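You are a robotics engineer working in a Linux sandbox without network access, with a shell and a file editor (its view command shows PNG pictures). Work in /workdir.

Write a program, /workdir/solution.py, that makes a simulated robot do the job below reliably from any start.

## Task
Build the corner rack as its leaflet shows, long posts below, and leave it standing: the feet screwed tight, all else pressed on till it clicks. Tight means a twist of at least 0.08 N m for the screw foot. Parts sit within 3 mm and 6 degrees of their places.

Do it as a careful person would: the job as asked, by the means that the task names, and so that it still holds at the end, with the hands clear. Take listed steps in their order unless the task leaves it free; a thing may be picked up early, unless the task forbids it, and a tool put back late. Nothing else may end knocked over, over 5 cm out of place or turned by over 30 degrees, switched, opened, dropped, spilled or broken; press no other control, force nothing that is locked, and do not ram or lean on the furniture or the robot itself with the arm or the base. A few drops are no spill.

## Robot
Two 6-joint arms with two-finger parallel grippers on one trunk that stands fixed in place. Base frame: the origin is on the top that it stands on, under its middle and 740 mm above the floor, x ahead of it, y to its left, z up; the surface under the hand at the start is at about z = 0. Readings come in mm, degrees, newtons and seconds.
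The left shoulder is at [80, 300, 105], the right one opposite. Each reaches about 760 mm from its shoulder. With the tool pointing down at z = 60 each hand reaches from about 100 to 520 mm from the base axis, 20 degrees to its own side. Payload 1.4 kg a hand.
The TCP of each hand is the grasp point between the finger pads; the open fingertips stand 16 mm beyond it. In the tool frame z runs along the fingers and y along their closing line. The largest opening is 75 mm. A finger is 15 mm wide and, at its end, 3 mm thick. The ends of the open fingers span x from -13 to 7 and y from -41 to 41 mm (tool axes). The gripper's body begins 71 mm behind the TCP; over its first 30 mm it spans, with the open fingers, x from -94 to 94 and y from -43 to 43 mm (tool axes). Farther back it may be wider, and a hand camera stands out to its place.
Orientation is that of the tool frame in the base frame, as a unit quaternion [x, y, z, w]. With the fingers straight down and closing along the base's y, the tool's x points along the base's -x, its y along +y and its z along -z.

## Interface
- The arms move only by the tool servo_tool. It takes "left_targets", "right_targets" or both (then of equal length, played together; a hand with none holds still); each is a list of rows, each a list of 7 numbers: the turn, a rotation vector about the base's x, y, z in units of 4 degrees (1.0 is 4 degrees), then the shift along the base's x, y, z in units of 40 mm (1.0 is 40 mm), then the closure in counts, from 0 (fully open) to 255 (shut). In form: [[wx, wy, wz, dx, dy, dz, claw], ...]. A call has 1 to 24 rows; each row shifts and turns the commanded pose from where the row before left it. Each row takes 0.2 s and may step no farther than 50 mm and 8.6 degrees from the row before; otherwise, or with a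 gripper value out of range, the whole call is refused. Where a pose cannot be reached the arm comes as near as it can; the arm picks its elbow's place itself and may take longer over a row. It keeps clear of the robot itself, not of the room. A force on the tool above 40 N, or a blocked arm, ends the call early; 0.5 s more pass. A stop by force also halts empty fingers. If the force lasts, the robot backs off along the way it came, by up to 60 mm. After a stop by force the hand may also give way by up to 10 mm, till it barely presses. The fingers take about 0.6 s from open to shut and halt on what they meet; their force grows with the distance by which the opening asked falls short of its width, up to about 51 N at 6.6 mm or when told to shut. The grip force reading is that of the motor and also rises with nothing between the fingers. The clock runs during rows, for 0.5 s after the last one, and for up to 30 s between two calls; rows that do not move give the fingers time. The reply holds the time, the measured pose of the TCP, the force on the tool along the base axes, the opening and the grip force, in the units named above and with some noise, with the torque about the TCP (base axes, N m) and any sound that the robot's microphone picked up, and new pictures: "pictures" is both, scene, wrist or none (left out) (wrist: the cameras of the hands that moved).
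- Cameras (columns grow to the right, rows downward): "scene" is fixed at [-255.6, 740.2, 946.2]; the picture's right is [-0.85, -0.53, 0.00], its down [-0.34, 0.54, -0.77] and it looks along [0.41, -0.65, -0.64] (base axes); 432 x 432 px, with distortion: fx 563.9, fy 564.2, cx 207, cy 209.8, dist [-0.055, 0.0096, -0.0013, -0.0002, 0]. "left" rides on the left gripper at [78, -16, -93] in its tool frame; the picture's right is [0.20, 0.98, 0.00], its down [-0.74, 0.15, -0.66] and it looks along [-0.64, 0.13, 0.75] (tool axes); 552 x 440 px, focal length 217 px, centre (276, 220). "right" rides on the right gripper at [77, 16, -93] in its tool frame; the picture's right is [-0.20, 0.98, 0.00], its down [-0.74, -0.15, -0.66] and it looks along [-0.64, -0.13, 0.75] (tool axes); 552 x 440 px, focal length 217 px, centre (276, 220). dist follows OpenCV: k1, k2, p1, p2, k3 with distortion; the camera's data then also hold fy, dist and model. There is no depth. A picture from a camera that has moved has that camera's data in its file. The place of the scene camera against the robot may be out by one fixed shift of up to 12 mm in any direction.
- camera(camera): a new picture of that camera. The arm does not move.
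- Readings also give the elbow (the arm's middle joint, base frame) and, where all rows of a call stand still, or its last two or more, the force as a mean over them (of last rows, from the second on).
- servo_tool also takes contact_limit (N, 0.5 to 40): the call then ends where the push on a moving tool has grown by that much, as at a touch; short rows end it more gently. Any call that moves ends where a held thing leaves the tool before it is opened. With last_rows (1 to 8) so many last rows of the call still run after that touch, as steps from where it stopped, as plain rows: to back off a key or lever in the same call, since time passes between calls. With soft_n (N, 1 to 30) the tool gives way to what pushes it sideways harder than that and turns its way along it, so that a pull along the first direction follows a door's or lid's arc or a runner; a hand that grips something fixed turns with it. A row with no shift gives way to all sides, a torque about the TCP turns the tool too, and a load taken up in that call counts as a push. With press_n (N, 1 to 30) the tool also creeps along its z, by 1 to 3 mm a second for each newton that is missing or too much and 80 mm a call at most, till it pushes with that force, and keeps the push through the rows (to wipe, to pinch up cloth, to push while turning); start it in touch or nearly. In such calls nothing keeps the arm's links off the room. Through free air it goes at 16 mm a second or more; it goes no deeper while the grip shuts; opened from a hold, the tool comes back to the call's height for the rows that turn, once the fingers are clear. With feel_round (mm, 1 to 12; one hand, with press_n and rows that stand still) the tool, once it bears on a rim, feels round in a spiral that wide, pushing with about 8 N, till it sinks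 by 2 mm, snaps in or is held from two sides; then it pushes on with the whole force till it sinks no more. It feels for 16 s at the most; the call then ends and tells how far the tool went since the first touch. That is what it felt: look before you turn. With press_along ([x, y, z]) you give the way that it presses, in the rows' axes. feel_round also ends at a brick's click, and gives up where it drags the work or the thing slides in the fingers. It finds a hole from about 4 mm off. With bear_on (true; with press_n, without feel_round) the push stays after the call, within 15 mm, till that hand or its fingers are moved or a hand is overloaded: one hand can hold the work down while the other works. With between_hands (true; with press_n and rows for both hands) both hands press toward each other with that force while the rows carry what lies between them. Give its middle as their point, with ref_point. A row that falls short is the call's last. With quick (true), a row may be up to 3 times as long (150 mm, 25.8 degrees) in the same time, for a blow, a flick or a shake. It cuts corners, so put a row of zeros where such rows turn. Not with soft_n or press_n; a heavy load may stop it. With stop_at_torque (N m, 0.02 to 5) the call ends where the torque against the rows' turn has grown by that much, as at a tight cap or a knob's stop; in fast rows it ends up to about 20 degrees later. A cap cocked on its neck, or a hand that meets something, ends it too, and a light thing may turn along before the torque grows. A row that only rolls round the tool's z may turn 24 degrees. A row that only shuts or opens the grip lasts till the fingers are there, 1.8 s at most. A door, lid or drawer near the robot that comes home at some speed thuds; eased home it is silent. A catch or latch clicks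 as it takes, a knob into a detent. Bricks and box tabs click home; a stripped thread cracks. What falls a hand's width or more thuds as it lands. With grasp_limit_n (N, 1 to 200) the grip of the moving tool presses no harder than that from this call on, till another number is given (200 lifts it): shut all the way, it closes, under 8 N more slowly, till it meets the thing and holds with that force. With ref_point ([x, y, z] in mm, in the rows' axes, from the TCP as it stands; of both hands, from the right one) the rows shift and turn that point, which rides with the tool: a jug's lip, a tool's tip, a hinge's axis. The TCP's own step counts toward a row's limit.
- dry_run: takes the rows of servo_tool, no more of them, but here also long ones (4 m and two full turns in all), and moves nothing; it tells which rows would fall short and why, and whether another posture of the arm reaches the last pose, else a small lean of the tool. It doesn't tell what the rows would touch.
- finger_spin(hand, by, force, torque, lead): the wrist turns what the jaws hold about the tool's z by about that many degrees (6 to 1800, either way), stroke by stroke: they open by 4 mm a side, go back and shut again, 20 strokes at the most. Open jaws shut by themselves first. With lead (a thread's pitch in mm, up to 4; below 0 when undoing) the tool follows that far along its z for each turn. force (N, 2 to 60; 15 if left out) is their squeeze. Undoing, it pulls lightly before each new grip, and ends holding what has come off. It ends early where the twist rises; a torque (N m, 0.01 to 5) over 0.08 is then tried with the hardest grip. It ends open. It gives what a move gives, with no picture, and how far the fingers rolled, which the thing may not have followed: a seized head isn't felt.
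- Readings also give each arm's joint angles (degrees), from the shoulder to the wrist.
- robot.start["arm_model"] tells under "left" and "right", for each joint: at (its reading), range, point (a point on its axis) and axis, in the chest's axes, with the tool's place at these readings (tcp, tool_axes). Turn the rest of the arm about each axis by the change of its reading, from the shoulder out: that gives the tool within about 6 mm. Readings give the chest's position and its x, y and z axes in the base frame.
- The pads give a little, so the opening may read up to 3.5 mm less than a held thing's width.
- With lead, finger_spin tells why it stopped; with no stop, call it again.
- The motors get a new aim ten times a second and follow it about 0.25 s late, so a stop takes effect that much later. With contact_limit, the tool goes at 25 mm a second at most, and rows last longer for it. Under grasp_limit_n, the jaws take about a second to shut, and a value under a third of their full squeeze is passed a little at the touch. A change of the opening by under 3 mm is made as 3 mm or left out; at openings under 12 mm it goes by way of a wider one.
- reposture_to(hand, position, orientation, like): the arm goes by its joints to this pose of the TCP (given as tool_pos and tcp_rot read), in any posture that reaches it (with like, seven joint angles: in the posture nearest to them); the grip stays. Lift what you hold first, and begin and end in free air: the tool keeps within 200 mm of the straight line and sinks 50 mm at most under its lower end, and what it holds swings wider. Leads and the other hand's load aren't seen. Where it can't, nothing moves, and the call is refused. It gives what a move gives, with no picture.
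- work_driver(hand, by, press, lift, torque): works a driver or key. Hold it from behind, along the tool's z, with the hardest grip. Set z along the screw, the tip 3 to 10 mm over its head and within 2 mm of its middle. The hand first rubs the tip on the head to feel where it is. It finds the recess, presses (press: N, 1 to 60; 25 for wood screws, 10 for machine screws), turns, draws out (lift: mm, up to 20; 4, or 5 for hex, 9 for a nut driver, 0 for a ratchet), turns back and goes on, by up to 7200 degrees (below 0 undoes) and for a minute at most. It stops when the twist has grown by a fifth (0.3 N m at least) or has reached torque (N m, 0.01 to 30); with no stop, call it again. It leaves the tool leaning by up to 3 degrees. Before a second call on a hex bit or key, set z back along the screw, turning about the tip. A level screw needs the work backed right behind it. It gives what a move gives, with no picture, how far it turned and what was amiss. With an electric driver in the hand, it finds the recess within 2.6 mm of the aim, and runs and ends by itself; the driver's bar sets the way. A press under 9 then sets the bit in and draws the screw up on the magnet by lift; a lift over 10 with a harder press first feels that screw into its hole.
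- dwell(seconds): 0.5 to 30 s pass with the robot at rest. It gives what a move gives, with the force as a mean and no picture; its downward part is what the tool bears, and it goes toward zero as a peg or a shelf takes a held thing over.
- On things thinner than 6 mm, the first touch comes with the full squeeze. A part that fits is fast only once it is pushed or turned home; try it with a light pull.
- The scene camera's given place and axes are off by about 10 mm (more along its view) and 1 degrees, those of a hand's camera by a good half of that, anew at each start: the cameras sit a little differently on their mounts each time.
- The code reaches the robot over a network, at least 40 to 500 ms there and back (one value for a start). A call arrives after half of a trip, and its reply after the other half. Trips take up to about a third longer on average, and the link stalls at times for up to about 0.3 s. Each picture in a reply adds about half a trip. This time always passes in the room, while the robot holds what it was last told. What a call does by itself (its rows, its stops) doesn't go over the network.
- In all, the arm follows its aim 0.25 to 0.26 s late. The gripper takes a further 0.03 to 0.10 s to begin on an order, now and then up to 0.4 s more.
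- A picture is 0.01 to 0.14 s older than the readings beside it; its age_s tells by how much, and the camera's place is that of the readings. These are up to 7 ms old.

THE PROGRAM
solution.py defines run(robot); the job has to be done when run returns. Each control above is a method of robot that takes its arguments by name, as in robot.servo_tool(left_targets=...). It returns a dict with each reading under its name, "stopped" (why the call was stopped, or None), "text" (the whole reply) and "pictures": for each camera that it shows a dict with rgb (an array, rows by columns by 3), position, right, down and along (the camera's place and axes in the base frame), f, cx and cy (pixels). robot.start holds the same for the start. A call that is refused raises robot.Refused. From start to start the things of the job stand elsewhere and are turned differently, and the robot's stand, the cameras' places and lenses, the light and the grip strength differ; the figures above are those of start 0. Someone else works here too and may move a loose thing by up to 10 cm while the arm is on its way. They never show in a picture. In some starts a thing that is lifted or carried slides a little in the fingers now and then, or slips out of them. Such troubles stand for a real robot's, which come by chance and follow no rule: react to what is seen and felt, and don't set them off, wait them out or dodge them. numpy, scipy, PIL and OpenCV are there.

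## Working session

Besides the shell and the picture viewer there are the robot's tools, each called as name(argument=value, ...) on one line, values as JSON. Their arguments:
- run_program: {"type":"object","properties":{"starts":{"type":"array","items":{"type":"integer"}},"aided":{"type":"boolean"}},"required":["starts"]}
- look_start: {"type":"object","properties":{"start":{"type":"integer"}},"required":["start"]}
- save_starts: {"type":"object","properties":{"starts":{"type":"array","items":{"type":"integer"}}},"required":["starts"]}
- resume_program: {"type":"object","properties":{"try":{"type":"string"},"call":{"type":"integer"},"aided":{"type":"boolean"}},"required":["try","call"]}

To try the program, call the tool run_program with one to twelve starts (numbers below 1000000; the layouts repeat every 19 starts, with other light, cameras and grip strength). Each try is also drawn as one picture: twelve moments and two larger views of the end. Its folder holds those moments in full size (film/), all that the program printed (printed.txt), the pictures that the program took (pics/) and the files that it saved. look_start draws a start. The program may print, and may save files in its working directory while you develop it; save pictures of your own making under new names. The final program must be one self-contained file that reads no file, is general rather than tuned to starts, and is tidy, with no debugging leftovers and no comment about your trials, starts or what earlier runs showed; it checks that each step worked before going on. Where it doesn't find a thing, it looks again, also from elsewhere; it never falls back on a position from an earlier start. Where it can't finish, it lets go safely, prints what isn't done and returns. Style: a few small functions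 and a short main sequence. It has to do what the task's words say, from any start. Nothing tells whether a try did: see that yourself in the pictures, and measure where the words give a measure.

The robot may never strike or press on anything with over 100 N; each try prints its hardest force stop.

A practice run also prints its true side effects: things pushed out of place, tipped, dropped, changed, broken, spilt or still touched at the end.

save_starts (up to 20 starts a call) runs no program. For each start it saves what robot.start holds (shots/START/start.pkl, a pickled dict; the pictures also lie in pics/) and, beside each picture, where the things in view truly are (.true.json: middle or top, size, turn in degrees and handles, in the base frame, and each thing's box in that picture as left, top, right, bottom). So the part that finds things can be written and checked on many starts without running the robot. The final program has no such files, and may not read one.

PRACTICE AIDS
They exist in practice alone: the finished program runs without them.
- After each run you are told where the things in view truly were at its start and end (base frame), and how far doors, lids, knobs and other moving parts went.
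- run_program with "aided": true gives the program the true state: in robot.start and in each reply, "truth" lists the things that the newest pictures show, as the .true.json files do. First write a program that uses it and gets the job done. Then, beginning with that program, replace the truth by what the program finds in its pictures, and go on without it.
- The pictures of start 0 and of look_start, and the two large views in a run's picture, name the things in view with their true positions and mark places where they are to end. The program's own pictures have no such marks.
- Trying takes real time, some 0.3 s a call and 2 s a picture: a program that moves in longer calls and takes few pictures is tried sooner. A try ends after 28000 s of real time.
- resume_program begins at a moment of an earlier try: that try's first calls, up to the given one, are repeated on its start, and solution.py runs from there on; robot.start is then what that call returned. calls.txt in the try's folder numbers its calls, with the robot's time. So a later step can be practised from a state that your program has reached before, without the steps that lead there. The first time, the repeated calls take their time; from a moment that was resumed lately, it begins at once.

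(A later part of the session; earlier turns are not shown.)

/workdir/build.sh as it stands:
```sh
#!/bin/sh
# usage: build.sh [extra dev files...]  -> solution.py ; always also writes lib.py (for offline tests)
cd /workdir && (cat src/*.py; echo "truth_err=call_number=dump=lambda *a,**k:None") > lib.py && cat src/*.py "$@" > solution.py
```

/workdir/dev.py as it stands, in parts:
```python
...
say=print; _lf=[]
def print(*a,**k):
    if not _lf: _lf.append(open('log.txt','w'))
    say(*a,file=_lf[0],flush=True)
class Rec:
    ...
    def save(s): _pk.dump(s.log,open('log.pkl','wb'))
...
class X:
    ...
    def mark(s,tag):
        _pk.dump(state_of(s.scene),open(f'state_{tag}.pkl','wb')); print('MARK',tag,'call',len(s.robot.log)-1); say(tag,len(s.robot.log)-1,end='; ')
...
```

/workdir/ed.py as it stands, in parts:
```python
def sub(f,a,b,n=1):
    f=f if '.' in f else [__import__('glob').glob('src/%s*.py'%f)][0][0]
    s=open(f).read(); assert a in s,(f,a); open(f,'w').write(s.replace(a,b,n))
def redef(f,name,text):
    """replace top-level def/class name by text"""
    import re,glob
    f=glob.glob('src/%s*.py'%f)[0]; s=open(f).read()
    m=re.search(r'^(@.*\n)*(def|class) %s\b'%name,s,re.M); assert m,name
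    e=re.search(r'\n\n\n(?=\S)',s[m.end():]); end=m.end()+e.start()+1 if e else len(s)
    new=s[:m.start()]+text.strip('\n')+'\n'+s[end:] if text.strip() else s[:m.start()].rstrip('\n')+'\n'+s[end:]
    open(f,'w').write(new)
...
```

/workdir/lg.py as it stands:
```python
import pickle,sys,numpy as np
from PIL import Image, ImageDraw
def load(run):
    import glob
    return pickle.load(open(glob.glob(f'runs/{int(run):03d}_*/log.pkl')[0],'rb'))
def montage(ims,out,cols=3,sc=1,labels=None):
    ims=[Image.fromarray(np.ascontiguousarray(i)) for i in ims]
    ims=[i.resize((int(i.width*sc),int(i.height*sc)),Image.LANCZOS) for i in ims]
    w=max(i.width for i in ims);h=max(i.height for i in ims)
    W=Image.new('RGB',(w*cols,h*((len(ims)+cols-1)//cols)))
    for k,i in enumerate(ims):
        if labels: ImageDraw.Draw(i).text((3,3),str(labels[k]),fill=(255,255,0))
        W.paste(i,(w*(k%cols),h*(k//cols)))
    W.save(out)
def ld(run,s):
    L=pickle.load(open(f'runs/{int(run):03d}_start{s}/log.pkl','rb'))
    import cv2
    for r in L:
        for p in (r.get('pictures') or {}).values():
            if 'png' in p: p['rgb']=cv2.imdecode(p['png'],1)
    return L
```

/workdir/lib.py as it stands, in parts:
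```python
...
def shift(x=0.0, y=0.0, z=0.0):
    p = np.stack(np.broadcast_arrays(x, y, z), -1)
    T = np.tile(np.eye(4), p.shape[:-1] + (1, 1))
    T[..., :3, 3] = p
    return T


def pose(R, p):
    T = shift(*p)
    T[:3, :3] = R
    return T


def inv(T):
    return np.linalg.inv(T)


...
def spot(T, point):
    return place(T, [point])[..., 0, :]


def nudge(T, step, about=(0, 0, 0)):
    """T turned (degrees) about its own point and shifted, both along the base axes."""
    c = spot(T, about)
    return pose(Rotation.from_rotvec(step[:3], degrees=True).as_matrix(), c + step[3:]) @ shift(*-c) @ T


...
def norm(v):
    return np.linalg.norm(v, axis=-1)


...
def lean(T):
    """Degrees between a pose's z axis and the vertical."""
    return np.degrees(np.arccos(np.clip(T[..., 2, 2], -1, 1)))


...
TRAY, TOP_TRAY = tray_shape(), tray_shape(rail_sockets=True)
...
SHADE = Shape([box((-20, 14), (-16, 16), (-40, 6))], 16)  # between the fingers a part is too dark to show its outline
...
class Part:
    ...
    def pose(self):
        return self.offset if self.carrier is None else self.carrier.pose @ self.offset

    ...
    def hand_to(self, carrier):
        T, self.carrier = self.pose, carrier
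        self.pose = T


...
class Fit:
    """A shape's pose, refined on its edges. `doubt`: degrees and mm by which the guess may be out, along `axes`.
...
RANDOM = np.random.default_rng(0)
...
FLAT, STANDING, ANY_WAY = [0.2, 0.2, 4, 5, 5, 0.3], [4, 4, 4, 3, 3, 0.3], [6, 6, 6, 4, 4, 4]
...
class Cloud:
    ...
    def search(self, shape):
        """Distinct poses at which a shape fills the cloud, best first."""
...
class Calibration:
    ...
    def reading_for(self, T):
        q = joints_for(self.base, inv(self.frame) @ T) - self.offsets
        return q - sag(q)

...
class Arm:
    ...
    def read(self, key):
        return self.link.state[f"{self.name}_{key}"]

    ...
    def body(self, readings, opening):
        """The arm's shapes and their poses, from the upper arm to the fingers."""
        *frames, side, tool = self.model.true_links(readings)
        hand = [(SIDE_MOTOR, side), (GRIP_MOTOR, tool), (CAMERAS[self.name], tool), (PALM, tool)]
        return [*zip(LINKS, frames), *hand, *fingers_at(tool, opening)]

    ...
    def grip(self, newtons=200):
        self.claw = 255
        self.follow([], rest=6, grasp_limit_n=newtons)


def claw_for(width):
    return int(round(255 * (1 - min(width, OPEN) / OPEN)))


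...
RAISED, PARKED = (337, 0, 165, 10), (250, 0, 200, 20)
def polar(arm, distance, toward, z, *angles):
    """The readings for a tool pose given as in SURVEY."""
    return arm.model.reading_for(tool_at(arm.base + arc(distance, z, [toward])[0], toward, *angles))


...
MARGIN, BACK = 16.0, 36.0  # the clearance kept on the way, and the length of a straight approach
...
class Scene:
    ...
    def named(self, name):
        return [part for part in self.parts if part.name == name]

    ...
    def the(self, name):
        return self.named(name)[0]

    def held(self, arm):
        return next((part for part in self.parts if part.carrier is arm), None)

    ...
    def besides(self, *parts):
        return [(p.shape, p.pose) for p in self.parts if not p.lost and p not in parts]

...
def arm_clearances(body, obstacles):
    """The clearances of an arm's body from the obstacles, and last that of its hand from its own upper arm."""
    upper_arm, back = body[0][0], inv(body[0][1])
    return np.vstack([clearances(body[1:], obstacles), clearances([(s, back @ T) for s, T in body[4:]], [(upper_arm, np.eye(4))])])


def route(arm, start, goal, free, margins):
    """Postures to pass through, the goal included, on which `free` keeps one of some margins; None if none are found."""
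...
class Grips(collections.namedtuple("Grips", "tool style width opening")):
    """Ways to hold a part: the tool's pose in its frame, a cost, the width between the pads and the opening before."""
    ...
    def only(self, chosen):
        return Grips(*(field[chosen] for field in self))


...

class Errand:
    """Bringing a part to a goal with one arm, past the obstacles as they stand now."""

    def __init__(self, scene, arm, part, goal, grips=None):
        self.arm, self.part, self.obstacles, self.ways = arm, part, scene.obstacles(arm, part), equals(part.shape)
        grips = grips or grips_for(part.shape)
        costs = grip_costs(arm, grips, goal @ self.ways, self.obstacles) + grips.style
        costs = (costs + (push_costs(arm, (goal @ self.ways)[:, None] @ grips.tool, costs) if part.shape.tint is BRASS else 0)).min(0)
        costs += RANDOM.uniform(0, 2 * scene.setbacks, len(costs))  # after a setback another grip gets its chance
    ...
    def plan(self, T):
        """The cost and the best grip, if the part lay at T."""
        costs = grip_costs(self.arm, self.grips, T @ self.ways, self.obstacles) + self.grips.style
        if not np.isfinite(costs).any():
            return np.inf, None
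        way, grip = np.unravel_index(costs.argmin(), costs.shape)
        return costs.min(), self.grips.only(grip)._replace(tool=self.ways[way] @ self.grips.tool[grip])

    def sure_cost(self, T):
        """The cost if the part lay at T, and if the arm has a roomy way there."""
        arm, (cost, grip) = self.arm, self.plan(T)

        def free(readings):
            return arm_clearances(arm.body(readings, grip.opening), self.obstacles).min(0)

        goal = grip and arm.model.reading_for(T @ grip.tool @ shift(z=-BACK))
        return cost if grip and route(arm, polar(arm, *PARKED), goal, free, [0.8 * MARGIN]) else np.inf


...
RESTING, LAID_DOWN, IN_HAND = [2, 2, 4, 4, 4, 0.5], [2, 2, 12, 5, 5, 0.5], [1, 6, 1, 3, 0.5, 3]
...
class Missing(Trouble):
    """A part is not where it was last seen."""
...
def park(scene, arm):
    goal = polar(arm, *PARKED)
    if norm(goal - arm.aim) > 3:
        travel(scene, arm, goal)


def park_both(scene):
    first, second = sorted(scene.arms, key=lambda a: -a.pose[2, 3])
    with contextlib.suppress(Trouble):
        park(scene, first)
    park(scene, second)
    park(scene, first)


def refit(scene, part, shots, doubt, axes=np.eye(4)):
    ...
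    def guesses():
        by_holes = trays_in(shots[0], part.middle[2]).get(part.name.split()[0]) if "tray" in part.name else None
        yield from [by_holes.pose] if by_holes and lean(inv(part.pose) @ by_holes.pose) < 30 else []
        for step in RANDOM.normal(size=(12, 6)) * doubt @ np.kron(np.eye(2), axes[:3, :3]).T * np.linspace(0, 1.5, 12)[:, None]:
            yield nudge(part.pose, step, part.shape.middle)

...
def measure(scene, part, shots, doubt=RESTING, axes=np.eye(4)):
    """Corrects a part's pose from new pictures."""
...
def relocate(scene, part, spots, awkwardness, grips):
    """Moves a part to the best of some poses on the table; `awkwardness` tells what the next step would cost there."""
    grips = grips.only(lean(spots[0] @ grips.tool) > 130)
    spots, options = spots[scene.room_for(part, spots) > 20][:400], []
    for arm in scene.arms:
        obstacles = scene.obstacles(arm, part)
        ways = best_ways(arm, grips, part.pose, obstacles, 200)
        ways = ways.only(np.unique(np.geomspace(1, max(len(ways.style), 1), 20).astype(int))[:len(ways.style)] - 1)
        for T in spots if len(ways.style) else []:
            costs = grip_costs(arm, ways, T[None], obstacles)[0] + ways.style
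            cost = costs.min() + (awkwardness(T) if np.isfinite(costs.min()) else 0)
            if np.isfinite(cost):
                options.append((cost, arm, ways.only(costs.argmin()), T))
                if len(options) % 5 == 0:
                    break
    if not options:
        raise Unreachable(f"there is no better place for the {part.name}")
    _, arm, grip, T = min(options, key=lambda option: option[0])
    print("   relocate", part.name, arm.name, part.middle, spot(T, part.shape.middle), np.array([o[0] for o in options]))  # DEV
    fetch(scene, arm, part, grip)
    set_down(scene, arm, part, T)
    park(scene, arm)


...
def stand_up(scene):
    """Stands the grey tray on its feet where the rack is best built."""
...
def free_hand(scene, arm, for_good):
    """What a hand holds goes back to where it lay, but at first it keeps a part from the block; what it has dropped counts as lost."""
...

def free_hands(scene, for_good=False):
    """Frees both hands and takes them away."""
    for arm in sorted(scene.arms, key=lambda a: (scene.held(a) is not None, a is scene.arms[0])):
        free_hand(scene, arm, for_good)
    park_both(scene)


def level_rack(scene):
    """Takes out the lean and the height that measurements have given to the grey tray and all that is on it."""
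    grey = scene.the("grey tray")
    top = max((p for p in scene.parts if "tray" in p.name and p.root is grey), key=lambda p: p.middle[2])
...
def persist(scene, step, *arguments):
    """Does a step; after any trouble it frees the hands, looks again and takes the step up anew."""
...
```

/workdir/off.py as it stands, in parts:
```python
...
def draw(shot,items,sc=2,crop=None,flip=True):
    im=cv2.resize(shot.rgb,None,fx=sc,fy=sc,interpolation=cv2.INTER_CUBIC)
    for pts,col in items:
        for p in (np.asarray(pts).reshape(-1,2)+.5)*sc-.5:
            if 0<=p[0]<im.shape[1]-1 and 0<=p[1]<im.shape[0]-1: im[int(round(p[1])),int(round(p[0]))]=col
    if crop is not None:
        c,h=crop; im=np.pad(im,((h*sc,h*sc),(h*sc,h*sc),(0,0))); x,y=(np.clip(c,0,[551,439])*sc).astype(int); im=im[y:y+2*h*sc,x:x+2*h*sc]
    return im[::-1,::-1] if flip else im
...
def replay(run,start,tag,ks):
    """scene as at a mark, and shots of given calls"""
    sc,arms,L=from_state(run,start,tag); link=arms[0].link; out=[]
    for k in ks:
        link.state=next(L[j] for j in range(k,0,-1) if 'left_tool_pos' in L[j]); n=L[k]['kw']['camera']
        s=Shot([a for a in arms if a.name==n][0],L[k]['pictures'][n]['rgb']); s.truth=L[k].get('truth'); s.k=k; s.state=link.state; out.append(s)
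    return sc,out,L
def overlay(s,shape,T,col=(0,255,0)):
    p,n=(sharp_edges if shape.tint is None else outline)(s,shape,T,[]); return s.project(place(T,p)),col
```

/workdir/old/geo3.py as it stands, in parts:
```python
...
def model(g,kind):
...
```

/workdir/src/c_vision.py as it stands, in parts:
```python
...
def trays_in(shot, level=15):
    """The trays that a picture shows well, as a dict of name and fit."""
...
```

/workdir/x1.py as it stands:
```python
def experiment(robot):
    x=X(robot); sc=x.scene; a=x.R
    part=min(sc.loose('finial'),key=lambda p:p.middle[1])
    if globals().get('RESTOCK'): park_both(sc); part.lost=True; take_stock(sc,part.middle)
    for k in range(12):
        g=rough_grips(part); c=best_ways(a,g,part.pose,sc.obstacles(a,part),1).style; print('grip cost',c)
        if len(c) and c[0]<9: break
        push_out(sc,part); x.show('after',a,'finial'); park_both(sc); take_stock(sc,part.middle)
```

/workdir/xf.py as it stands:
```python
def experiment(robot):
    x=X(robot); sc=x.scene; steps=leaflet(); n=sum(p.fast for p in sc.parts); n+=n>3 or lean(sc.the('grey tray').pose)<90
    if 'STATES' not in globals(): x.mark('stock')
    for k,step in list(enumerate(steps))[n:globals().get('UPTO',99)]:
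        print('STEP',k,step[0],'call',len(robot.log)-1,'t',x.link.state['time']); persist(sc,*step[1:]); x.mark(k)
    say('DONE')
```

```bash
cd /workdir; grep -n -B14 -A16 "no free way" runs/051_start113/log.txt | cut -c1-200 | grep -v "^\S*\s*[~^]"; sed -n '/^def trays_in/,/^def [a-z]/p' src/c_vision.py
```

```text
208-      push 18 True [ 0.4  0.8  0.5 -0.2  0.8 -1. ] [0.9, 0.1, 1.5] 12.8
209-MARK 14 call 913
210-STEP 15 guard rail call 913 t 2245.3
211-   relocate guard rail right [ 512.9 -381.4    3.6] [187.8  55.9   3.8] [15.8 14.4]
212-   measure guard rail q0.75 h179 [ 0.7 -1.2  1.9 -1.5  2.9 -0.3] err -0,3,1
213-   gripped guard rail at 5.8 of 6.4 [ 0.   0.1  0.2  0.1 -0.2 -0.1]
214-   measure guard rail q0.87 h210 [ 0.6  1.4 -0.3  1.  -0.8 -0.9] err -0,1,-0
215-   measure guard rail q0.69 h167 [-0.1 -0.4 -0.3  0.2  0.5 -0.1] err -0,1,0
216-      down -7.0 [-0.1  0.1  0.1  0.1 -0.1 -1.4] [-0.2, 2.1, 4.9]
217-   measure guard rail q0.47 h127 [-3.3  3.3  2.1  0.2 -2.1 -0.4] err 1,-1,1
218-   relocate guard rail right [187.9  53.8   5.5] [ 144.4 -119.4    3.8] [15.1 12.  10.1 10.5 10.1 10.8 17.1 11.1 11.9  9.3]
219-   measure guard rail q0.77 h158 [ 3.  -3.3 -1.4 -3.9  2.1  0.1] err -3,1,3
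220-   gripped guard rail at 7.9 of 6.4 [ 0.1  0.1  0.  -0.4  0.9  0.9]
221-   measure guard rail q0.87 h62 [ 0.7 -0.6 -0.8  0.3  0.1 -1. ] err 1,6,-3
222:the right arm finds no free way; trying again
223-   measure guard rail q0.96 h68 [ 0.3  0.8 -0.7 -0.5  0.  -0.3] err 1,6,-3
224-      down -7.0 [ 0.  -0.  -0.   0.3  0.5 -0.6] [0.9, 2.7, 4.4]
225-   measure guard rail q0.76 h140 [-1.2  0.7 -7.1  0.6 -6.9 -0. ] err 1,-0,0
226-   seek: lost [] 6
227-== guard rail right [184.9  49.1   3.6] 8.6 tilt 61
228-   measure guard rail q0.89 h196 [ 0.7 -0.2 -0.1 -0.9 -1.5 -0.2] err 0,-2,1
229-   gripped guard rail at 5.8 of 6.4 [-0.2 -0.   0.2  0.2 -1.1  0.1]
230-   measure guard rail q0.86 h96 [-1.5 -2.3  0.5  2.5  0.5  1.1] err 2,-1,1
231-   measure guard rail q0.87 h97 [-0.4 -0.7 -0.5 -0.3 -0.8  0.5] err 1,-2,1
232-   together guard rail [(0, 'r', 0.86, 96, '1,-2,2'), (0, 'l', 0.77, 180, '2,-1,-1'), (1, 'r', 0.79, 412, '0,-0,-0'), (1, 'l', 0.62, 617, '2,1,0')]
233-       [ 1.2  1.8  0.2  0.1  0.4  1.3  0.1  0.3 -0.3 -0.5 -3.   0.9 -0.4 -0.2  0.3  0.8  1.5  0.2] 3.3
234-      down -7.0 [ 0.8 -0.8  0.2  0.6  1.3 -0.9] [1.5, -0.5, 2.0]
235-   # 1019 {'heard': 'snap'}
236-      push 18 True [-0.1  0.4 -0.2  0.4  0.1 -1.1] [2.1, 0.6, 2.2] 15.9
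237-MARK 15 call 1023
def trays_in(shot, level=15):
    """The trays that a picture shows well, as a dict of name and fit."""
    spots, found = round_spots(shot), {}
    for _ in range(3):
        if len(spots) < 12:
            break
        options = [(*pose_from_drains(shot, spots, pairs, FLOOR_TOP), pairs)
                   for pairs in drain_matches(shot.on_level(spots, level))[:25]]
        if not options:
            break
        upright, used, pairs = max(options, key=lambda option: len(option[1]))
        if len(used) < 13:
            break
        name, inverted = tray_name(shot, upright), upright @ shift(z=FLOOR_TOP) @ turn(0, 180)
        shape = TOP_TRAY if name == "white" else TRAY
        fit = max((Fit(shape, T, [shot], [3] * 3 + [5] * 3) for T in (upright, inverted)), key=lambda f: f.hits)
        if name and fit.quality > 0.55 and name not in found:
            found[name] = fit
        spots = np.delete(spots, used, axis=0)
    return found
```

```bash
cd /workdir; python3 - <<'E'
import re,glob,collections,numpy as np
D=collections.defaultdict(list)
for f in glob.glob('runs/04[5-9]_*/log.txt')+glob.glob('runs/05*_*/log.txt'):
    for l in open(f):
        m=re.match(r'   measure (.*) q([\d.]+) h(\d+) \[(.*)\] err (.*)',l)
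        if m and m[5]!='None':
            D[m[1]].append((float(m[2]),int(m[3]),max(abs(float(v)) for v in m[5].split(',')),f[5:-8]))
for n,v in D.items():
    q=np.array([x[0] for x in v]); print(n,len(v),np.percentile(q,[1,5,25,50]).round(2))
    print('    low:',sorted((x[0],x[1],int(x[2])) for x in v if x[0]<0.6)[:30])
    print('    bad:',[(x[0],x[1],int(x[2]),x[3]) for x in v if x[0]>=0.6 and x[2]>4][:12])
E
grep -h "trying again" runs/04[5-9]_*/log.txt runs/05*_*/log.txt | cut -c1-70 | sort | uniq -c | sort -rn
```

```text
foot 69 [0.53 0.56 0.63 0.69]
    low: [(0.53, 34, 1), (0.53, 35, 2), (0.55, 36, 1), (0.56, 36, 3), (0.56, 37, 1), (0.58, 39, 0), (0.59, 38, 1), (0.59, 39, 1)]
    bad: []
grey tray 731 [0.52 0.58 0.8  0.9 ]
    low: [(0.24, 65, 18), (0.26, 125, 19), (0.45, 94, 2), (0.46, 152, 12), (0.5, 132, 2), (0.51, 85, 2), (0.51, 98, 1), (0.52, 161, 1), (0.53, 88, 1), (0.53, 107, 0), (0.54, 96, 1), (0.54, 170, 3), (0.54, 269, 2), (0.55, 99, 1), (0.55, 108, 1), (0.55, 112, 1), (0.55, 130, 2), (0.56, 102, 1), (0.56, 108, 1), (0.56, 109, 1), (0.56, 114, 1), (0.56, 134, 1), (0.56, 165, 1), (0.56, 167, 1), (0.56, 172, 1), (0.56, 187, 1), (0.57, 103, 3), (0.57, 133, 1), (0.57, 143, 1), (0.57, 161, 0)]
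    bad: []
long post 66 [0.58 0.6  0.71 0.76]
    low: [(0.56, 44, 1), (0.59, 44, 2)]
    bad: []
pink tray 92 [0.61 0.64 0.73 0.79]
    low: []
    bad: []
short post 66 [0.58 0.67 0.76 0.81]
    low: [(0.57, 40, 1), (0.59, 47, 1)]
    bad: [(0.85, 71, 7, '045_start85'), (0.89, 68, 6, '051_start105')]
white tray 92 [0.59 0.62 0.68 0.73]
    low: [(0.59, 144, 1), (0.59, 239, 2)]
    bad: []
finial 257 [0.   0.56 0.69 0.77]
    low: [(0.0, 0, 1), (0.0, 0, 1), (0.0, 0, 1), (0.0, 0, 314), (0.09, 5, 7), (0.16, 9, 11), (0.25, 16, 9), (0.43, 29, 2), (0.48, 29, 3), (0.5, 31, 2), (0.51, 30, 2), (0.52, 33, 2), (0.54, 33, 1), (0.57, 34, 2), (0.57, 44, 1), (0.58, 36, 1), (0.58, 38, 1), (0.58, 38, 1), (0.58, 39, 1), (0.59, 37, 1), (0.59, 37, 1), (0.59, 37, 2), (0.59, 38, 1), (0.59, 43, 3), (0.59, 44, 3), (0.59, 47, 1)]
    bad: []
guard rail 96 [0.46 0.54 0.71 0.8 ]
    low: [(0.34, 79, 5), (0.47, 96, 1), (0.47, 127, 1), (0.52, 99, 5), (0.53, 92, 1), (0.54, 142, 9), (0.55, 126, 3)]
    bad: [(0.85, 163, 5, '045_start89'), (0.87, 62, 6, '051_start113'), (0.96, 68, 6, '051_start113'), (0.81, 58, 5, '051_start106')]
     10 out of reach, approached as far as the arm can: row 1 (row 1: the arm 
      9 the right arm finds no free way; trying again
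      8 the finial is not where it was; trying again
      6 the finial is nowhere to be seen; trying again
      5 the white tray is not where it was; trying again
      2 stopped in row 5 (right hand): the held thing left the tool; the comma
      2 stopped in row 3 (left hand): the force on the tool passed its limit a
      1 the grey tray is not where it was; trying again
      1 the grey tray is not met where it was seen; trying again
      1 the finial is not met where it was seen; trying again
      1 stopped in row 9 (left hand): the force on the tool passed its limit a
      1 stopped in row 7 (left hand): the force on the tool passed its limit a
      1 stopped in row 20 (left hand): the arm was blocked; the commanded pose
      1 stopped in row 2 (left hand): the force on the tool passed its limit a
      1 stopped in row 1 (right hand): the held thing left the tool; the comma
      1 out of reach, approached as far as the arm can: row 5 (row 5: the arm 
      1 out of reach, approached as far as the arm can: row 16 (row 16: the ar
```

```bash
cd /workdir; cat > e2.py <<'E'
from ed import *
sub('h_sk','''        for step in RANDOM.normal(size=(12, 6))''','''        for swivel in (9, -9, 18, -18, 28, -28, 40, -40) if part.carrier in scene.arms else ():
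            yield part.carrier.pose @ nudge(np.eye(4), np.array([0, swivel, 0, 0, 0, 0]), (0, 0, 10)) @ part.offset
        for step in RANDOM.normal(size=(12, 6))''')
redef('l','free_hands','''
def free_hands(scene, for_good=False):
    """Frees both hands and takes them away, an empty one first."""
    for arm in sorted(scene.arms, key=lambda a: (scene.held(a) is not None, a is scene.arms[0])):
        if scene.held(arm):
            with contextlib.suppress(Trouble):
                park(scene, arm.other)
        free_hand(scene, arm, for_good)
    park_both(scene)
''')
sub('g','''        arm, (cost, grip) = self.arm, self.plan(T)

        def free(readings):
            return arm_clearances(arm.body(readings, grip.opening), self.obstacles).min(0)

        goal = grip and arm.model.reading_for(T @ grip.tool @ shift(z=-BACK))
        return cost if grip and route(arm, polar(arm, *PARKED), goal, free, [0.8 * MARGIN]) else np.inf
''','''        cost, grip = self.plan(T)
        return cost if grip and has_way_in(self.arm, T, grip, self.obstacles) else np.inf
''')
sub('g','''class Errand:''','''def has_way_in(arm, T, grip, obstacles):
    """Whether there is a roomy way from an arm's parking place to a grip on a part at T."""
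    def free(readings):
        return arm_clearances(arm.body(readings, grip.opening), obstacles).min(0)

    return route(arm, polar(arm, *PARKED), arm.model.reading_for(T @ grip.tool @ shift(z=-BACK)), free, [0.8 * MARGIN]) is not None


class Errand:''')
sub('g','"""The cost if the part lay at T, and if the arm has a roomy way there."""','"""The cost if the part lay at T, with the way there checked."""')
sub('h_sk','''            if np.isfinite(cost):
                options''','''            if np.isfinite(cost) and has_way_in(arm, T, ways.only(costs.argmin()), obstacles):
                options''')
E
python3 e2.py; sed -n 65,76p src/a_geo.py; ./build.sh dev.py xf.py; cat > t7.py <<'E'
from off import *
import lib
sc,shots,L=replay(51,103,2,[446,455,459]); Lf,R=sc.arms; link=sc.link
tray=sc.the('grey tray'); link.state=shots[0].state
measure(sc,tray,[shots[0]]); link.state=L[450]; tray.hand_to(R)
link.state=shots[1].state; t0=time.time()
measure(sc,tray,[shots[1]],IN_HAND,R.pose); print(tray.middle,lean(tray.pose),time.time()-t0,L[455]['truth'][0]['centre'])
link.state=shots[2].state
measure(sc,tray,[shots[2]],ANY_WAY); print(tray.middle,lean(tray.pose))
E
python3 t7.py
```

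```text
def nudge(T, step, about=(0, 0, 0)):
    """T turned (degrees) about its own point and shifted, both along the base axes."""
    c = spot(T, about)
    return pose(Rotation.from_rotvec(step[:3], degrees=True).as_matrix(), c + step[3:]) @ shift(*-c) @ T


def gap(A, B, about=(0, 0, 0)):
    """The step that nudges B onto A."""
    w = Rotation.from_matrix((A @ inv(B))[..., :3, :3]).as_rotvec(degrees=True)
    return np.concatenate([w, spot(A, about) - spot(B, about)], -1)


   measure grey tray q0.98 h315 [ 0.1  0.3 -1.5 -1.1  0.2 -0.1] err None
   measure grey tray q0.24 h67 [-1.  -0.5 -0.7 -0.   0.2 -0. ] err NoneTraceback (most recent call last):
  File "/workdir/t7.py", line 7, in <module>
    measure(sc,tray,[shots[1]],IN_HAND,R.pose); print(tray.middle,lean(tray.pose),time.time()-t0,L[455]['truth'][0]['centre'])
    ~~~~~~~^^^^^^^^^^^^^^^^^^^^^^^^^^^^^^^^^^^
  File "/workdir/lib.py", line 1413, in measure
    raise Missing(part)
lib.Missing: the grey tray is not where it was
```

```bash
cd /workdir; cat > t7.py <<'E'
from off import *
import lib
from PIL import Image
sc,shots,L=replay(51,103,2,[446,453,455,459]); Lf,R=sc.arms; link=sc.link
tray=sc.the('grey tray'); link.state=shots[0].state
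measure(sc,tray,[shots[0]]); link.state=L[450]; tray.hand_to(R)
ims=[]
for s in shots[1:]:
    link.state=s.state
    print(s.k,tray.middle,lean(tray.pose),[(t['name'],t['centre']) for t in s.truth if 'foot' in t['name'] or 'grey' in t['name']],[f.middle for f in sc.named('foot')])
    ims.append(draw(s,[overlay(s,TRAY,tray.pose)],sc=1))
Image.fromarray(np.hstack(ims)).save('o.png')
print(R.pose[:3,:3])
E
python3 t7.py
```

```text
   measure grey tray q0.98 h315 [ 0.1  0.3 -1.5 -1.1  0.2 -0.1] err None
453 [317.8 -74.8  42.5] 179.35566084907626 [('grey corner tray', [317.0, -75.0, 42.0]), ('screw foot', [390.0, -15.0, 59.0]), ('screw foot', [265.0, -39.0, 60.0]), ('screw foot', [289.0, -165.0, 59.0])] [array([391.1, -14.5,  59. ]), array([265. , -39.3,  60.2]), array([ 289.8, -165.4,   59.3])]
455 [328.9 -34.  220.7] 100.84275220965873 [('grey corner tray', [309.0, -37.0, 224.0]), ('screw foot', [384.0, -15.0, 168.0]), ('screw foot', [334.0, -34.0, 284.0]), ('screw foot', [238.0, -101.0, 233.0])] [array([419.9, -29.9, 189.4]), array([335.8, -36.8, 286.3]), array([246.3, -81.1, 205.4])]
459 [329.7 -31.6 233. ] 99.93692180983787 [('grey corner tray', [310.0, -35.0, 236.0]), ('screw foot', [385.0, -11.0, 181.0]), ('screw foot', [334.0, -33.0, 297.0]), ('screw foot', [240.0, -100.0, 242.0])] [array([421.1, -25.7, 203.2]), array([335.7, -35.8, 298.6]), array([247.9, -79.4, 215.5])]
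[[-1.   0.2  0. ]
 [ 0.1  0.3  1. ]
 [ 0.2  0.9 -0.3]]
```

View /workdir/o.png

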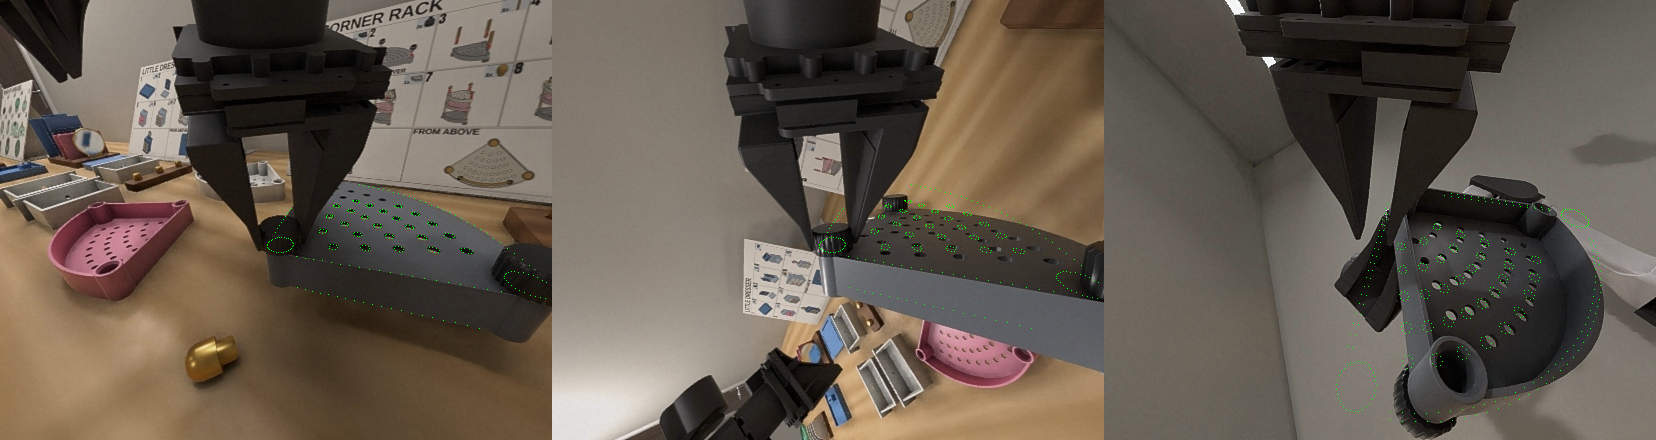

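```bash
cd /workdir; cat >> t7.py <<'E'
link.state=shots[2].state
A=np.array([f.middle for f in sc.named('foot')]); B=np.array([t['centre'] for t in shots[2].truth if 'foot' in t['name']])
r=Rotation.align_vectors(B-B.mean(0),A-A.mean(0))[0].as_rotvec(degrees=True); print('base',r,'tool',r@R.pose[:3,:3],'tray',r@tray.pose[:3,:3])
print(inv(R.pose)@tray.pose)
print(trays_in(shots[2],200), trays_in(shots[3],200))
E
python3 t7.py | tail -7; sed -n '/^def round_spots/,/^def tray_name/p' src/c_vision.py
```

```text
 [ 0.2  0.9 -0.3]]
base [-1.7 16.6 12.8] tool [ 6.5 15.9 12.1] tray [-15.9  -1.9  13.7]
[[-0.2  0.9  0.3  2.8]
 [-1.  -0.2  0.   0.1]
 [ 0.1 -0.3  0.9 18.4]
 [ 0.   0.   0.   1. ]]
{} {}
def round_spots(shot):
    """Centres of the small spots that are darker than their surroundings in some colour."""
    darker = (np.log(cv2.medianBlur(shot.rgb, 25).astype("f4") + 12) - shot.tones).max(2) > 0.22
    _, _, stats, centres = cv2.connectedComponentsWithStats(darker.astype("u1"), connectivity=4)
    w, h, area = stats[:, 2:].T
    return centres[(area > 5) & (area < 300) & (area > 0.5 * w * h) & (np.maximum(w, h) < 2.8 * np.minimum(w, h))]


def drain_matches(points):
    """Ways to lay a tray's drain holes on points of a level, best first, as (point, hole) index arrays."""
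    holes, seen = DRAINS[:, 0] + 1j * DRAINS[:, 1], points[:, 0] + 1j * points[:, 1]
    a, b = np.nonzero(np.abs(np.abs(holes[:, None] - holes) - 20) < 4)
    i, j = np.nonzero(np.triu(np.abs(np.abs(seen[:, None] - seen) - 21) < 7))
    if len(i) < 8:
        return []
    picks = np.linspace(0, len(i) - 1, min(len(i), 60)).astype(int)
    i, j = i[picks, None], j[picks, None]
    factor = (seen[j] - seen[i]) / (holes[b] - holes[a])
    laid = (seen[i][..., None] + factor[..., None] * (holes - holes[a, None])).reshape(-1, len(holes))
    distance, nearest = cKDTree(points[:, :2]).query(np.stack([laid.real, laid.imag], -1))
    close = distance < 3.5
    return [(nearest[k][close[k]], np.flatnonzero(close[k]))
            for k in np.argsort(-np.exp(-(distance / 3) ** 2).sum(1))[:150] if close[k].sum() >= 8]


def pose_from_drains(shot, spots, pairs, z):
    """The pose of a tray, seen from the side whose floor lies at z in its frame, and the spots that it explains."""
    holes, (used, matched) = DRAINS * [1, 1 if z else -1, 1] + z * UP, pairs
    lens = np.array([[FOCAL, 0, CENTRE[0]], [0, FOCAL, CENTRE[1]], [0, 0, 1]])
    for limit in (4, 2.5, 1.5):
        if len(used) < 8:
            return None, used
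        _, w, p = cv2.solvePnP(holes[matched], spots[used], lens, None, flags=cv2.SOLVEPNP_SQPNP)
        T = pose(Rotation.from_rotvec(w.ravel()).as_matrix(), p.ravel())
        distance, nearest = cKDTree(spots).query(pixels(place(T, holes)))
        used, matched = nearest[distance < limit], np.flatnonzero(distance < limit)
    return shot.camera @ T, used


def tray_name(shot, T):
```

```bash
cd /workdir; cat > t8.py <<'E'
from off import *
import lib
sc,shots,L=replay(51,103,2,[446,453,455,459]); Lf,R=sc.arms; link=sc.link
part=tray=sc.the('grey tray'); link.state=shots[0].state
measure(sc,tray,[shots[0]]); link.state=L[450]; tray.hand_to(R)
for s,doubt,axes in ((shots[2],IN_HAND,None),(shots[3],ANY_WAY,np.eye(4))):
  link.state=s.state; axes=R.pose if axes is None else axes
  attached=[(p.shape,inv(part.pose)@p.pose) for p in sc.named('foot') if 0]
  blockers=sc.besides(tray)+[(SHADE,R.pose)]
  for d in (doubt,[8,8,8,2,2,2]):
    t0=time.time(); qs=[]
    for k in range(100):
        g=R.pose@nudge(np.eye(4),np.r_[RANDOM.normal(0,13,3),0,0,0],(0,0,10))@part.offset
        f=Fit(part.shape,g,[s],d,blockers,(10,7,4,3,2,1.5),axes,attached); qs.append((round(f.quality,2),f.hits,spot(f.pose,TRAY.middle).round().tolist()))
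    print(time.time()-t0,sorted(qs)[::-1][:8])
E
python3 t8.py
```

```text
   measure grey tray q0.98 h315 [ 0.1  0.3 -1.5 -1.1  0.2 -0.1] err None
5.2002928256988525 [(0.46, 40, [312.0, -26.0, 227.0]), (0.44, 44, [303.0, -43.0, 227.0]), (0.37, 39, [330.0, -16.0, 224.0]), (0.37, 33, [330.0, -24.0, 222.0]), (0.34, 29, [313.0, -31.0, 228.0]), (0.33, 42, [313.0, -33.0, 225.0]), (0.31, 42, [339.0, -12.0, 226.0]), (0.3, 81, [338.0, -24.0, 222.0])]
7.389111280441284 [(0.84, 96, [310.0, -35.0, 226.0]), (0.74, 78, [311.0, -35.0, 227.0]), (0.6, 62, [318.0, -15.0, 227.0]), (0.47, 48, [311.0, -31.0, 226.0]), (0.39, 41, [322.0, -20.0, 226.0]), (0.39, 35, [315.0, -25.0, 226.0]), (0.31, 87, [334.0, -28.0, 221.0]), (0.3, 46, [322.0, -32.0, 222.0])]
9.00067663192749 [(0.39, 183, [311.0, -40.0, 236.0]), (0.32, 155, [316.0, -47.0, 238.0]), (0.32, 151, [328.0, -25.0, 232.0]), (0.32, 151, [325.0, -20.0, 232.0]), (0.32, 151, [315.0, -32.0, 236.0]), (0.32, 149, [318.0, -36.0, 234.0]), (0.3, 143, [309.0, -35.0, 238.0]), (0.3, 142, [321.0, -38.0, 233.0])]
6.006232738494873 [(0.38, 181, [316.0, -31.0, 232.0]), (0.37, 174, [315.0, -29.0, 237.0]), (0.37, 156, [298.0, -48.0, 242.0]), (0.34, 159, [306.0, -38.0, 239.0]), (0.33, 158, [328.0, -24.0, 232.0]), (0.33, 150, [313.0, -26.0, 236.0]), (0.32, 144, [327.0, -33.0, 233.0]), (0.31, 148, [336.0, -20.0, 233.0])]
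```

```bash
cd /workdir; cat st.py; cat > t9.py <<'E'
from off import *
import lib
sc,shots,L=replay(51,103,2,[446,453]); Lf,R=sc.arms; link=sc.link
tray=sc.the('grey tray'); link.state=shots[0].state
measure(sc,tray,[shots[0]]); origin=tray.pose; link.state=L[450]; tray.hand_to(R)
link.state=shots[1].state; measure(sc,tray,[shots[1]],IN_HAND,R.pose)
open('x1.py','w').write(f'''
def experiment(robot):
    x=X(robot); sc=x.scene; tray=sc.the('grey tray'); R=x.R
    for a in sc.arms: a.aim=a.reading
    R.claw=255; x.L.claw=claw_for(x.L.opening)
    tray.carrier,tray.offset,tray.origin=R,np.array({tray.offset.tolist()}),np.array({origin.tolist()})
    tray.grip=Grips(inv(tray.offset),0,27.2,41.2)
    min(sc.named('finial'),key=lambda p:norm(p.middle-[233,-83,10])).lost=True
    first=[1]
    def step(sc):
        if first: first.pop(); raise Missing(tray)
        stand_up(sc)
    persist(sc,step); x.mark(3)
    say('DONE')
''')
E
python3 t9.py; python3 st.py 51:103:2; ./build.sh dev.py state.py x1.py
```

```text
# usage: st.py run:start:tag ...  -> state.py (embedded states for resume_program, chosen by the robot's time)
import sys,base64,pickle,re
S=[]
for a in sys.argv[1:]:
    run,start,tag=a.split(':'); d=f'runs/{int(run):03d}_start{start}'
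    st=pickle.load(open(f'{d}/state_{tag}.pkl','rb')); k=int(re.search(r'MARK %s call (\d+)'%tag,open(d+'/log.txt').read())[1])
    L=pickle.load(open(d+'/log.pkl','rb')); st['time']=next(L[j]['time'] for j in range(k,-1,-1) if 'time' in L[j]); S.append(st)
    lines=[l for l in open(d+'/calls.txt')]; n=[l for l in lines if re.match(r'\s*\d+',l)]
    print(d,'call',k+len(n)-(len(L)-1),'time',st['time'])
open('state.py','w').write("import base64\nSTATES=_pk.loads(base64.b64decode(%r))\n"%base64.b64encode(pickle.dumps(S)))
   measure grey tray q0.98 h315 [ 0.1  0.3 -1.5 -1.1  0.2 -0.1] err None
   measure grey tray q0.83 h213 [ 0.4  0.  -0.3 -0.5 -0.2  0.7] err None
runs/051_start103 call 416 time 892.3
```

resume_program(try="051_start103", call=459, aided=true)

```text
start 103: the program ran to its end; ended at 1222 s after 86 calls; force stops 0; side effects: none; picture: runs/052_start103/film.png
truly, at the start (base frame, mm): grey corner tray middle [401.0, -74.0, 15.0], turned 81.0 degrees; screw foot middle [237.0, -255.0, 23.0], turned -85.0 degrees; screw foot middle [241.0, -311.0, 23.0], turned -85.0 degrees; screw foot middle [246.0, -367.0, 23.0], turned -85.0 degrees; long post middle [404.0, -241.0, 59.0], turned -85.0 degrees; long post middle [409.0, -297.0, 59.0], turned -85.0 degrees; long post middle [413.0, -353.0, 59.0], turned -85.0 degrees; pink corner tray middle [261.0, 174.0, 15.0], turned -110.0 degrees; short post middle [348.0, -246.0, 43.0], turned -85.0 degrees; short post middle [353.0, -302.0, 43.0], turned -85.0 degrees; short post middle [358.0, -357.0, 43.0], turned -85.0 degrees; white corner tray middle [469.0, 160.0, 15.0], turned -90.0 degrees; post finial middle [555.0, -378.0, 11.0], turned 162.0 degrees; post finial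 middle [233.0, -83.0, 11.0], turned -84.0 degrees; post finial middle [402.0, -399.0, 11.0], turned 37.0 degrees; guard rail middle [460.0, -293.0, 30.0], turned -85.0 degrees
truly, at the end (base frame, mm): grey corner tray middle [415.0, -40.0, 31.0], turned -90.0 degrees; screw foot middle [388.0, 51.0, 14.0], turned 46.0 degrees; screw foot middle [387.0, -130.0, 14.0], turned -178.0 degrees; long post middle [404.0, -241.0, 59.0], turned -85.0 degrees; long post middle [409.0, -297.0, 59.0], turned -85.0 degrees; long post middle [413.0, -353.0, 59.0], turned -85.0 degrees; pink corner tray middle [261.0, 174.0, 15.0], turned -110.0 degrees; short post middle [348.0, -246.0, 43.0], turned -85.0 degrees; short post middle [353.0, -302.0, 43.0], turned -85.0 degrees; short post middle [358.0, -357.0, 43.0], turned -85.0 degrees; white corner tray middle [469.0, 160.0, 15.0], turned -90.0 degrees; post finial middle [555.0, -378.0, 11.0], turned 162.0 degrees; post finial middle [201.0, -24.0, 11.0], turned 54.0 degrees; post finial middle [402.0, -399.0, 11.0], turned 37.0 degrees; guard rail middle [460.0, -293.0, 30.0], turned -85.0 degrees; post block middle [346.0, -302.0, 11.0], turned -85.0 degrees
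3 86; DONE
calls 87 real 194 MB 232
```

```bash
cd /workdir; cut -c1-200 runs/052_start103/log.txt; ls runs/052_start103; head -5 runs/051_start103/calls.txt | cut -c1-250; ls runs/051_start103/pics | wc -l
```

```text
the grey tray is not where it was; trying again
   measure grey tray q0.28 h78 [ 0.  -2.1  0.  -0.5 -0.4  0.7] err 13,15,5
      down 2.0 [ 0.1 -0.7 -0.1  2.   1.   8.5] [-1.0, -0.2, 1.9]
   measure grey tray q0.86 h341 [ -0.3  -0.1 -17.3 -10.2 -10.6   0.1] err 0,0,0
   seek: lost [] 9
   site 420 -40 180 26.5 [8.  2.6 2.7 2.8 2.7 3.6 1.3 1.  0.9 0.9]
   handover 1.6859609567593479 1.6859609567593479 [376.6 -23.  210.7] [-0.2  1.  -0.2] 6.5777158305987244
   measure grey tray q0.88 h245 [ 0.3 -0.1  0.2 -0.2  2.   0.1] err 0,2,0
   gripped grey tray at 26.0 of 27.2 [ 0.  -0.3 -0.1  0.6 -0.3 -0.5]
   measure grey tray q0.95 h102 [-0.5 -0.1  0.2 -0.2 -1.9 -0. ] err -0,1,0
   measure grey tray q0.74 h78 [ 0.1  0.3  0.2  0.1  0.5 -0.3] err 0,1,1
   measure grey tray q0.75 h339 [-0.  -0.2 -0.6  0.3 -1.7 -1.8] err 1,-1,0
   gripped grey tray at 2.8 of 2.5 [ 0.1 -1.5 -0.6 -2.3  0.  -0.3]
   measure grey tray q0.89 h344 [ 0.  -0.1 -4.4 -1.3 -3.9  0.5] err 2,-0,1
      down -7.0 [ 0.1 -0.7  0.2  0.7  0.4  0.7] [1.1, -1.6, 2.6]
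   measure grey tray q0.87 h401 [ 0.1 -0.  -0.2  1.   0.4  0.6] err 3,0,-0
MARK 3 call 86
calls.txt
film
film.png
log.pkl
log.txt
pics
printed.txt
solution.py
state_3.pkl
1 1.4 s servo_tool
2 2.7 s servo_tool
3 4.9 s servo_tool
4 5.0 s camera
5 6.9 s servo_tool
158
```

```bash
cd /workdir; cat > final.sh <<'E'
#!/bin/sh
cd /workdir && cat src/*.py | grep -v '# DEV$' > final.py && python3 - <<'P'
import ast,re,collections
s=open('final.py').read(); t=ast.parse(s)
used=collections.Counter(n.id for n in ast.walk(t) if isinstance(n,ast.Name) and isinstance(n.ctx,ast.Load))
attrs=collections.Counter(n.attr for n in ast.walk(t) if isinstance(n,ast.Attribute) and isinstance(n.ctx,ast.Load))
for n in t.body:
    names=[n.name] if isinstance(n,(ast.FunctionDef,ast.ClassDef)) else [x.id for x in ast.walk(n) if isinstance(x,ast.Name) and isinstance(x.ctx,ast.Store)] if isinstance(n,ast.Assign) else [a.asname or a.name for a in n.names] if isinstance(n,(ast.Import,ast.ImportFrom)) else []
    for x in names:
        if not used[x] and x!='run': print('unused',x)
    if isinstance(n,ast.ClassDef):
        for m in n.body:
            if isinstance(m,ast.FunctionDef) and not m.name.startswith('__') and not attrs[m.name]: print('unused method',n.name,m.name)
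for f in ast.walk(t):
    if isinstance(f,ast.FunctionDef):
        st={x.id for x in ast.walk(f) if isinstance(x,ast.Name) and isinstance(x.ctx,ast.Store)}|{a.arg for a in f.args.args}; ld={x.id for x in ast.walk(f) if isinstance(x,ast.Name) and isinstance(x.ctx,ast.Load)}
        if st-ld-{'_','self','cls'}: print('unused local',f.name,st-ld-{'_','self','cls'})
for x in {n.attr for n in ast.walk(t) if isinstance(n,ast.Attribute) and isinstance(n.ctx,ast.Store)}:
    if not attrs[x]: print('unused attr',x)
import builtins
stored={n.id for n in ast.walk(t) if isinstance(n,ast.Name) and isinstance(n.ctx,ast.Store)}|{n.name for n in ast.walk(t) if isinstance(n,(ast.FunctionDef,ast.ClassDef,ast.ExceptHandler))}|{n.arg for n in ast.walk(t) if isinstance(n,ast.arg)}|{a.asname or a.name for n in ast.walk(t) if isinstance(n,(ast.Import,ast.ImportFrom)) for a in n.names}
print('undefined',[x for x in used if x not in stored and not hasattr(builtins,x)])
print(len(s.splitlines()),'lines, longest',max(map(len,s.splitlines())), [l for l in s.splitlines() if re.search(r'print\(|DEV|truth|open\(',l)])
P
E
chmod +x final.sh; ./final.sh; cat src/e_calib.py
```

```text
unused STANDING
unused local handy_spots {'tray'}
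unused attr errors
undefined []
2265 lines, longest 147 ['        """Degrees left to the nearest joint limit, by the readings and in truth."""', '            print(f"{trouble}; trying again")', '        print("The rack stands: the feet are tight and all else has clicked home.")', '        print(f"Stopping, as {trouble}. Not done: {\', \'.join(step[0] for step in to_do)}.")']


# ---------------------------------------------------------------- calibration

SAG = np.array([0.0, 0.04, 0.0, 0.4, 0.9, 0.0])  # degrees by which each joint gives way to a N m
BASE_PITCH = -0.9
# Likely size of the joint offsets, of the camera's turn and shift on its mount, and of the base's turn and shift.
CALIBRATION_DOUBT = np.r_[0.4, 0.3, 0.5, 2.5, 1.5, 2.0, [0.5] * 3, [6.0] * 3, 0.2, 0.3, 0.05, [0.7] * 3]


def sag(q):
    """Degrees by which the joints yield to the arm's own weight."""
    *frames, tool = links((0, 0, 0), q)
    at = [T[..., :3, 3] for T in frames]
    weights = [((at[0] + at[1]) / 2, 13), ((at[1] + at[2]) / 2, 10), (at[3], 5), (spot(tool, (-44, 0, -120)), 10)]
    torques = np.zeros(np.shape(q))
    for j, (T, axis) in enumerate(zip(frames, (1, 1, 1, 0))):
        moment = sum(newtons * (centre - at[j]) / 1000 for centre, newtons in weights[j:])
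        torques[..., j + 1] = (np.cross(moment, -UP) * T[..., :3, axis]).sum(-1)
    return torques * SAG


class Calibration:
    """Tells where a hand and its camera truly are from the joint readings, which hold at the home pose."""

    def __init__(self, base, home, given_mount, errors=np.zeros(18)):
        self.base, self.home, self.given_mount, self.errors = base, home, given_mount, errors
        self.offsets, self.mount = errors[:6], nudge(given_mount, errors[6:12])
        self.frame = nudge(np.eye(4), errors[12:] + [0, BASE_PITCH, 0, 0, 0, 0], base)
        drift = links(base, home)[-1][:3, 3] - self.true_pose(home)[:3, 3]
        self.frame = shift(*(drift + errors[15:])) @ self.frame

    def with_errors(self, errors):
        return Calibration(self.base, self.home, self.given_mount, errors)

    def true_links(self, reading):
        return [self.frame @ T for T in links(self.base, reading + self.offsets + sag(reading))]

    def true_pose(self, reading):
        return self.true_links(reading)[-1]

    def reading_for(self, T):
        q = joints_for(self.base, inv(self.frame) @ T) - self.offsets
        return q - sag(q)

    def room(self, reading):
        """Degrees left to the nearest joint limit, by the readings and in truth."""
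        return np.minimum(joint_room(reading), joint_room(reading + self.offsets) + 1)


def table_tone(shots):
    """The table's colour as one camera shows it."""
    table = np.stack(grid(np.arange(100, 540, 10), np.arange(-420, 250, 10), [0]), 1)
    return np.median(np.vstack([sample(s.tones, s.project(table[s.sees(table)])) for s in shots]), axis=0)


def fingertip_pixels(shots):
    """The ends of the open fingers: the top corners of what stays dark while the hand moves."""
    steady = np.percentile([s.tones[..., 0] for s in shots], 75, axis=0) - shots[0].arm.table_tone[0]
    dark = cv2.resize(steady.astype("f4"), None, fx=4, fy=4) < -0.7
    _, labels, stats, _ = cv2.connectedComponentsWithStats(dark.astype("u1"))
    rows, columns = np.nonzero(labels == 1 + stats[1:, 4].argmax())
    tips = []
    for _ in range(2):
        end = (rows < rows.min() + 10) & (np.abs(columns - columns[rows.argmin()]) < 80)
        tips.append([columns[end].mean(), rows.min()])
        other = np.abs(columns - tips[-1][0]) > 330
        rows, columns = rows[other], columns[other]
    return (np.array(sorted(tips)) + 0.5) / 4 - 0.5


def laid_flat(T, shape):
    """The nearest pose in which a tray lies on the table, either way up."""
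    x, y, _ = spot(T, shape.middle)
    return shift(x, y, TRAY_HEIGHT / 2) @ turn(2, heading(T[:3, 0])) @ turn(0, 180 * (lean(T) > 90)) @ shift(*-shape.middle)


class Sighting:
    """A tray's pose in one camera's frame, with the weights that its fit deserves."""

    def __init__(self, name, shot, fit):
        self.name, self.arm, self.reading = name, shot.arm, shot.reading
        self.seen, self.flat, self.weights = inv(shot.camera) @ fit.pose, laid_flat(fit.pose, TRAY), fit.weights


def calibrate(arms, sightings, fingertips):
    """Fits the arms' errors so that all sightings of each tray agree. Returns the trays' poses."""
    trays = {}
    for name in {s.name for s in sightings}:
        poses = np.array([s.flat for s in sightings if s.name == name])
        trays[name] = min(poses, key=lambda T: norm(gap(poses, T, TRAY.middle)).sum())
    sightings = [s for s in sightings if norm(gap(s.flat, trays[s.name], TRAY.middle)) < 70]
    own = [[s for s in sightings if s.arm is arm] for arm in arms]
    if min(map(len, own)) < 5:
        raise Trouble("too few views of the trays to calibrate the arms")

    def unpack(x):
        models = [arm.model.with_errors(e * CALIBRATION_DOUBT) for arm, e in zip(arms, x[:36].reshape(2, 18))]
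        return models, {name: nudge(T, np.r_[0, 0, step, 0], TRAY.middle)
                        for (name, T), step in zip(trays.items(), x[36:].reshape(-1, 3))}

    def misses(x):
        models, poses = unpack(x)
        out = []
        for model, views, tips in zip(models, own, fingertips):
            seen = model.true_pose(np.array([s.reading for s in views])) @ model.mount @ [s.seen for s in views]
            errors = gap(seen, np.array([poses[s.name] for s in views]), TRAY.middle)
            errors = np.einsum("nij,nj->ni", [s.weights for s in views], errors)
            out.append((errors / (1 + norm(errors)[:, None] ** 2 / 25) ** 0.25).ravel())
            out.append((pixels(place(inv(model.mount), [FINGERTIP * [1, -1, 1], FINGERTIP])) - tips).ravel() / 0.5)
        return np.concatenate([x[:36], *out])

    models, poses = unpack(least_squares(misses, np.zeros(36 + 3 * len(trays)), ftol=1e-5).x)
    for arm, model in zip(arms, models):
        arm.model = model
    return poses
```

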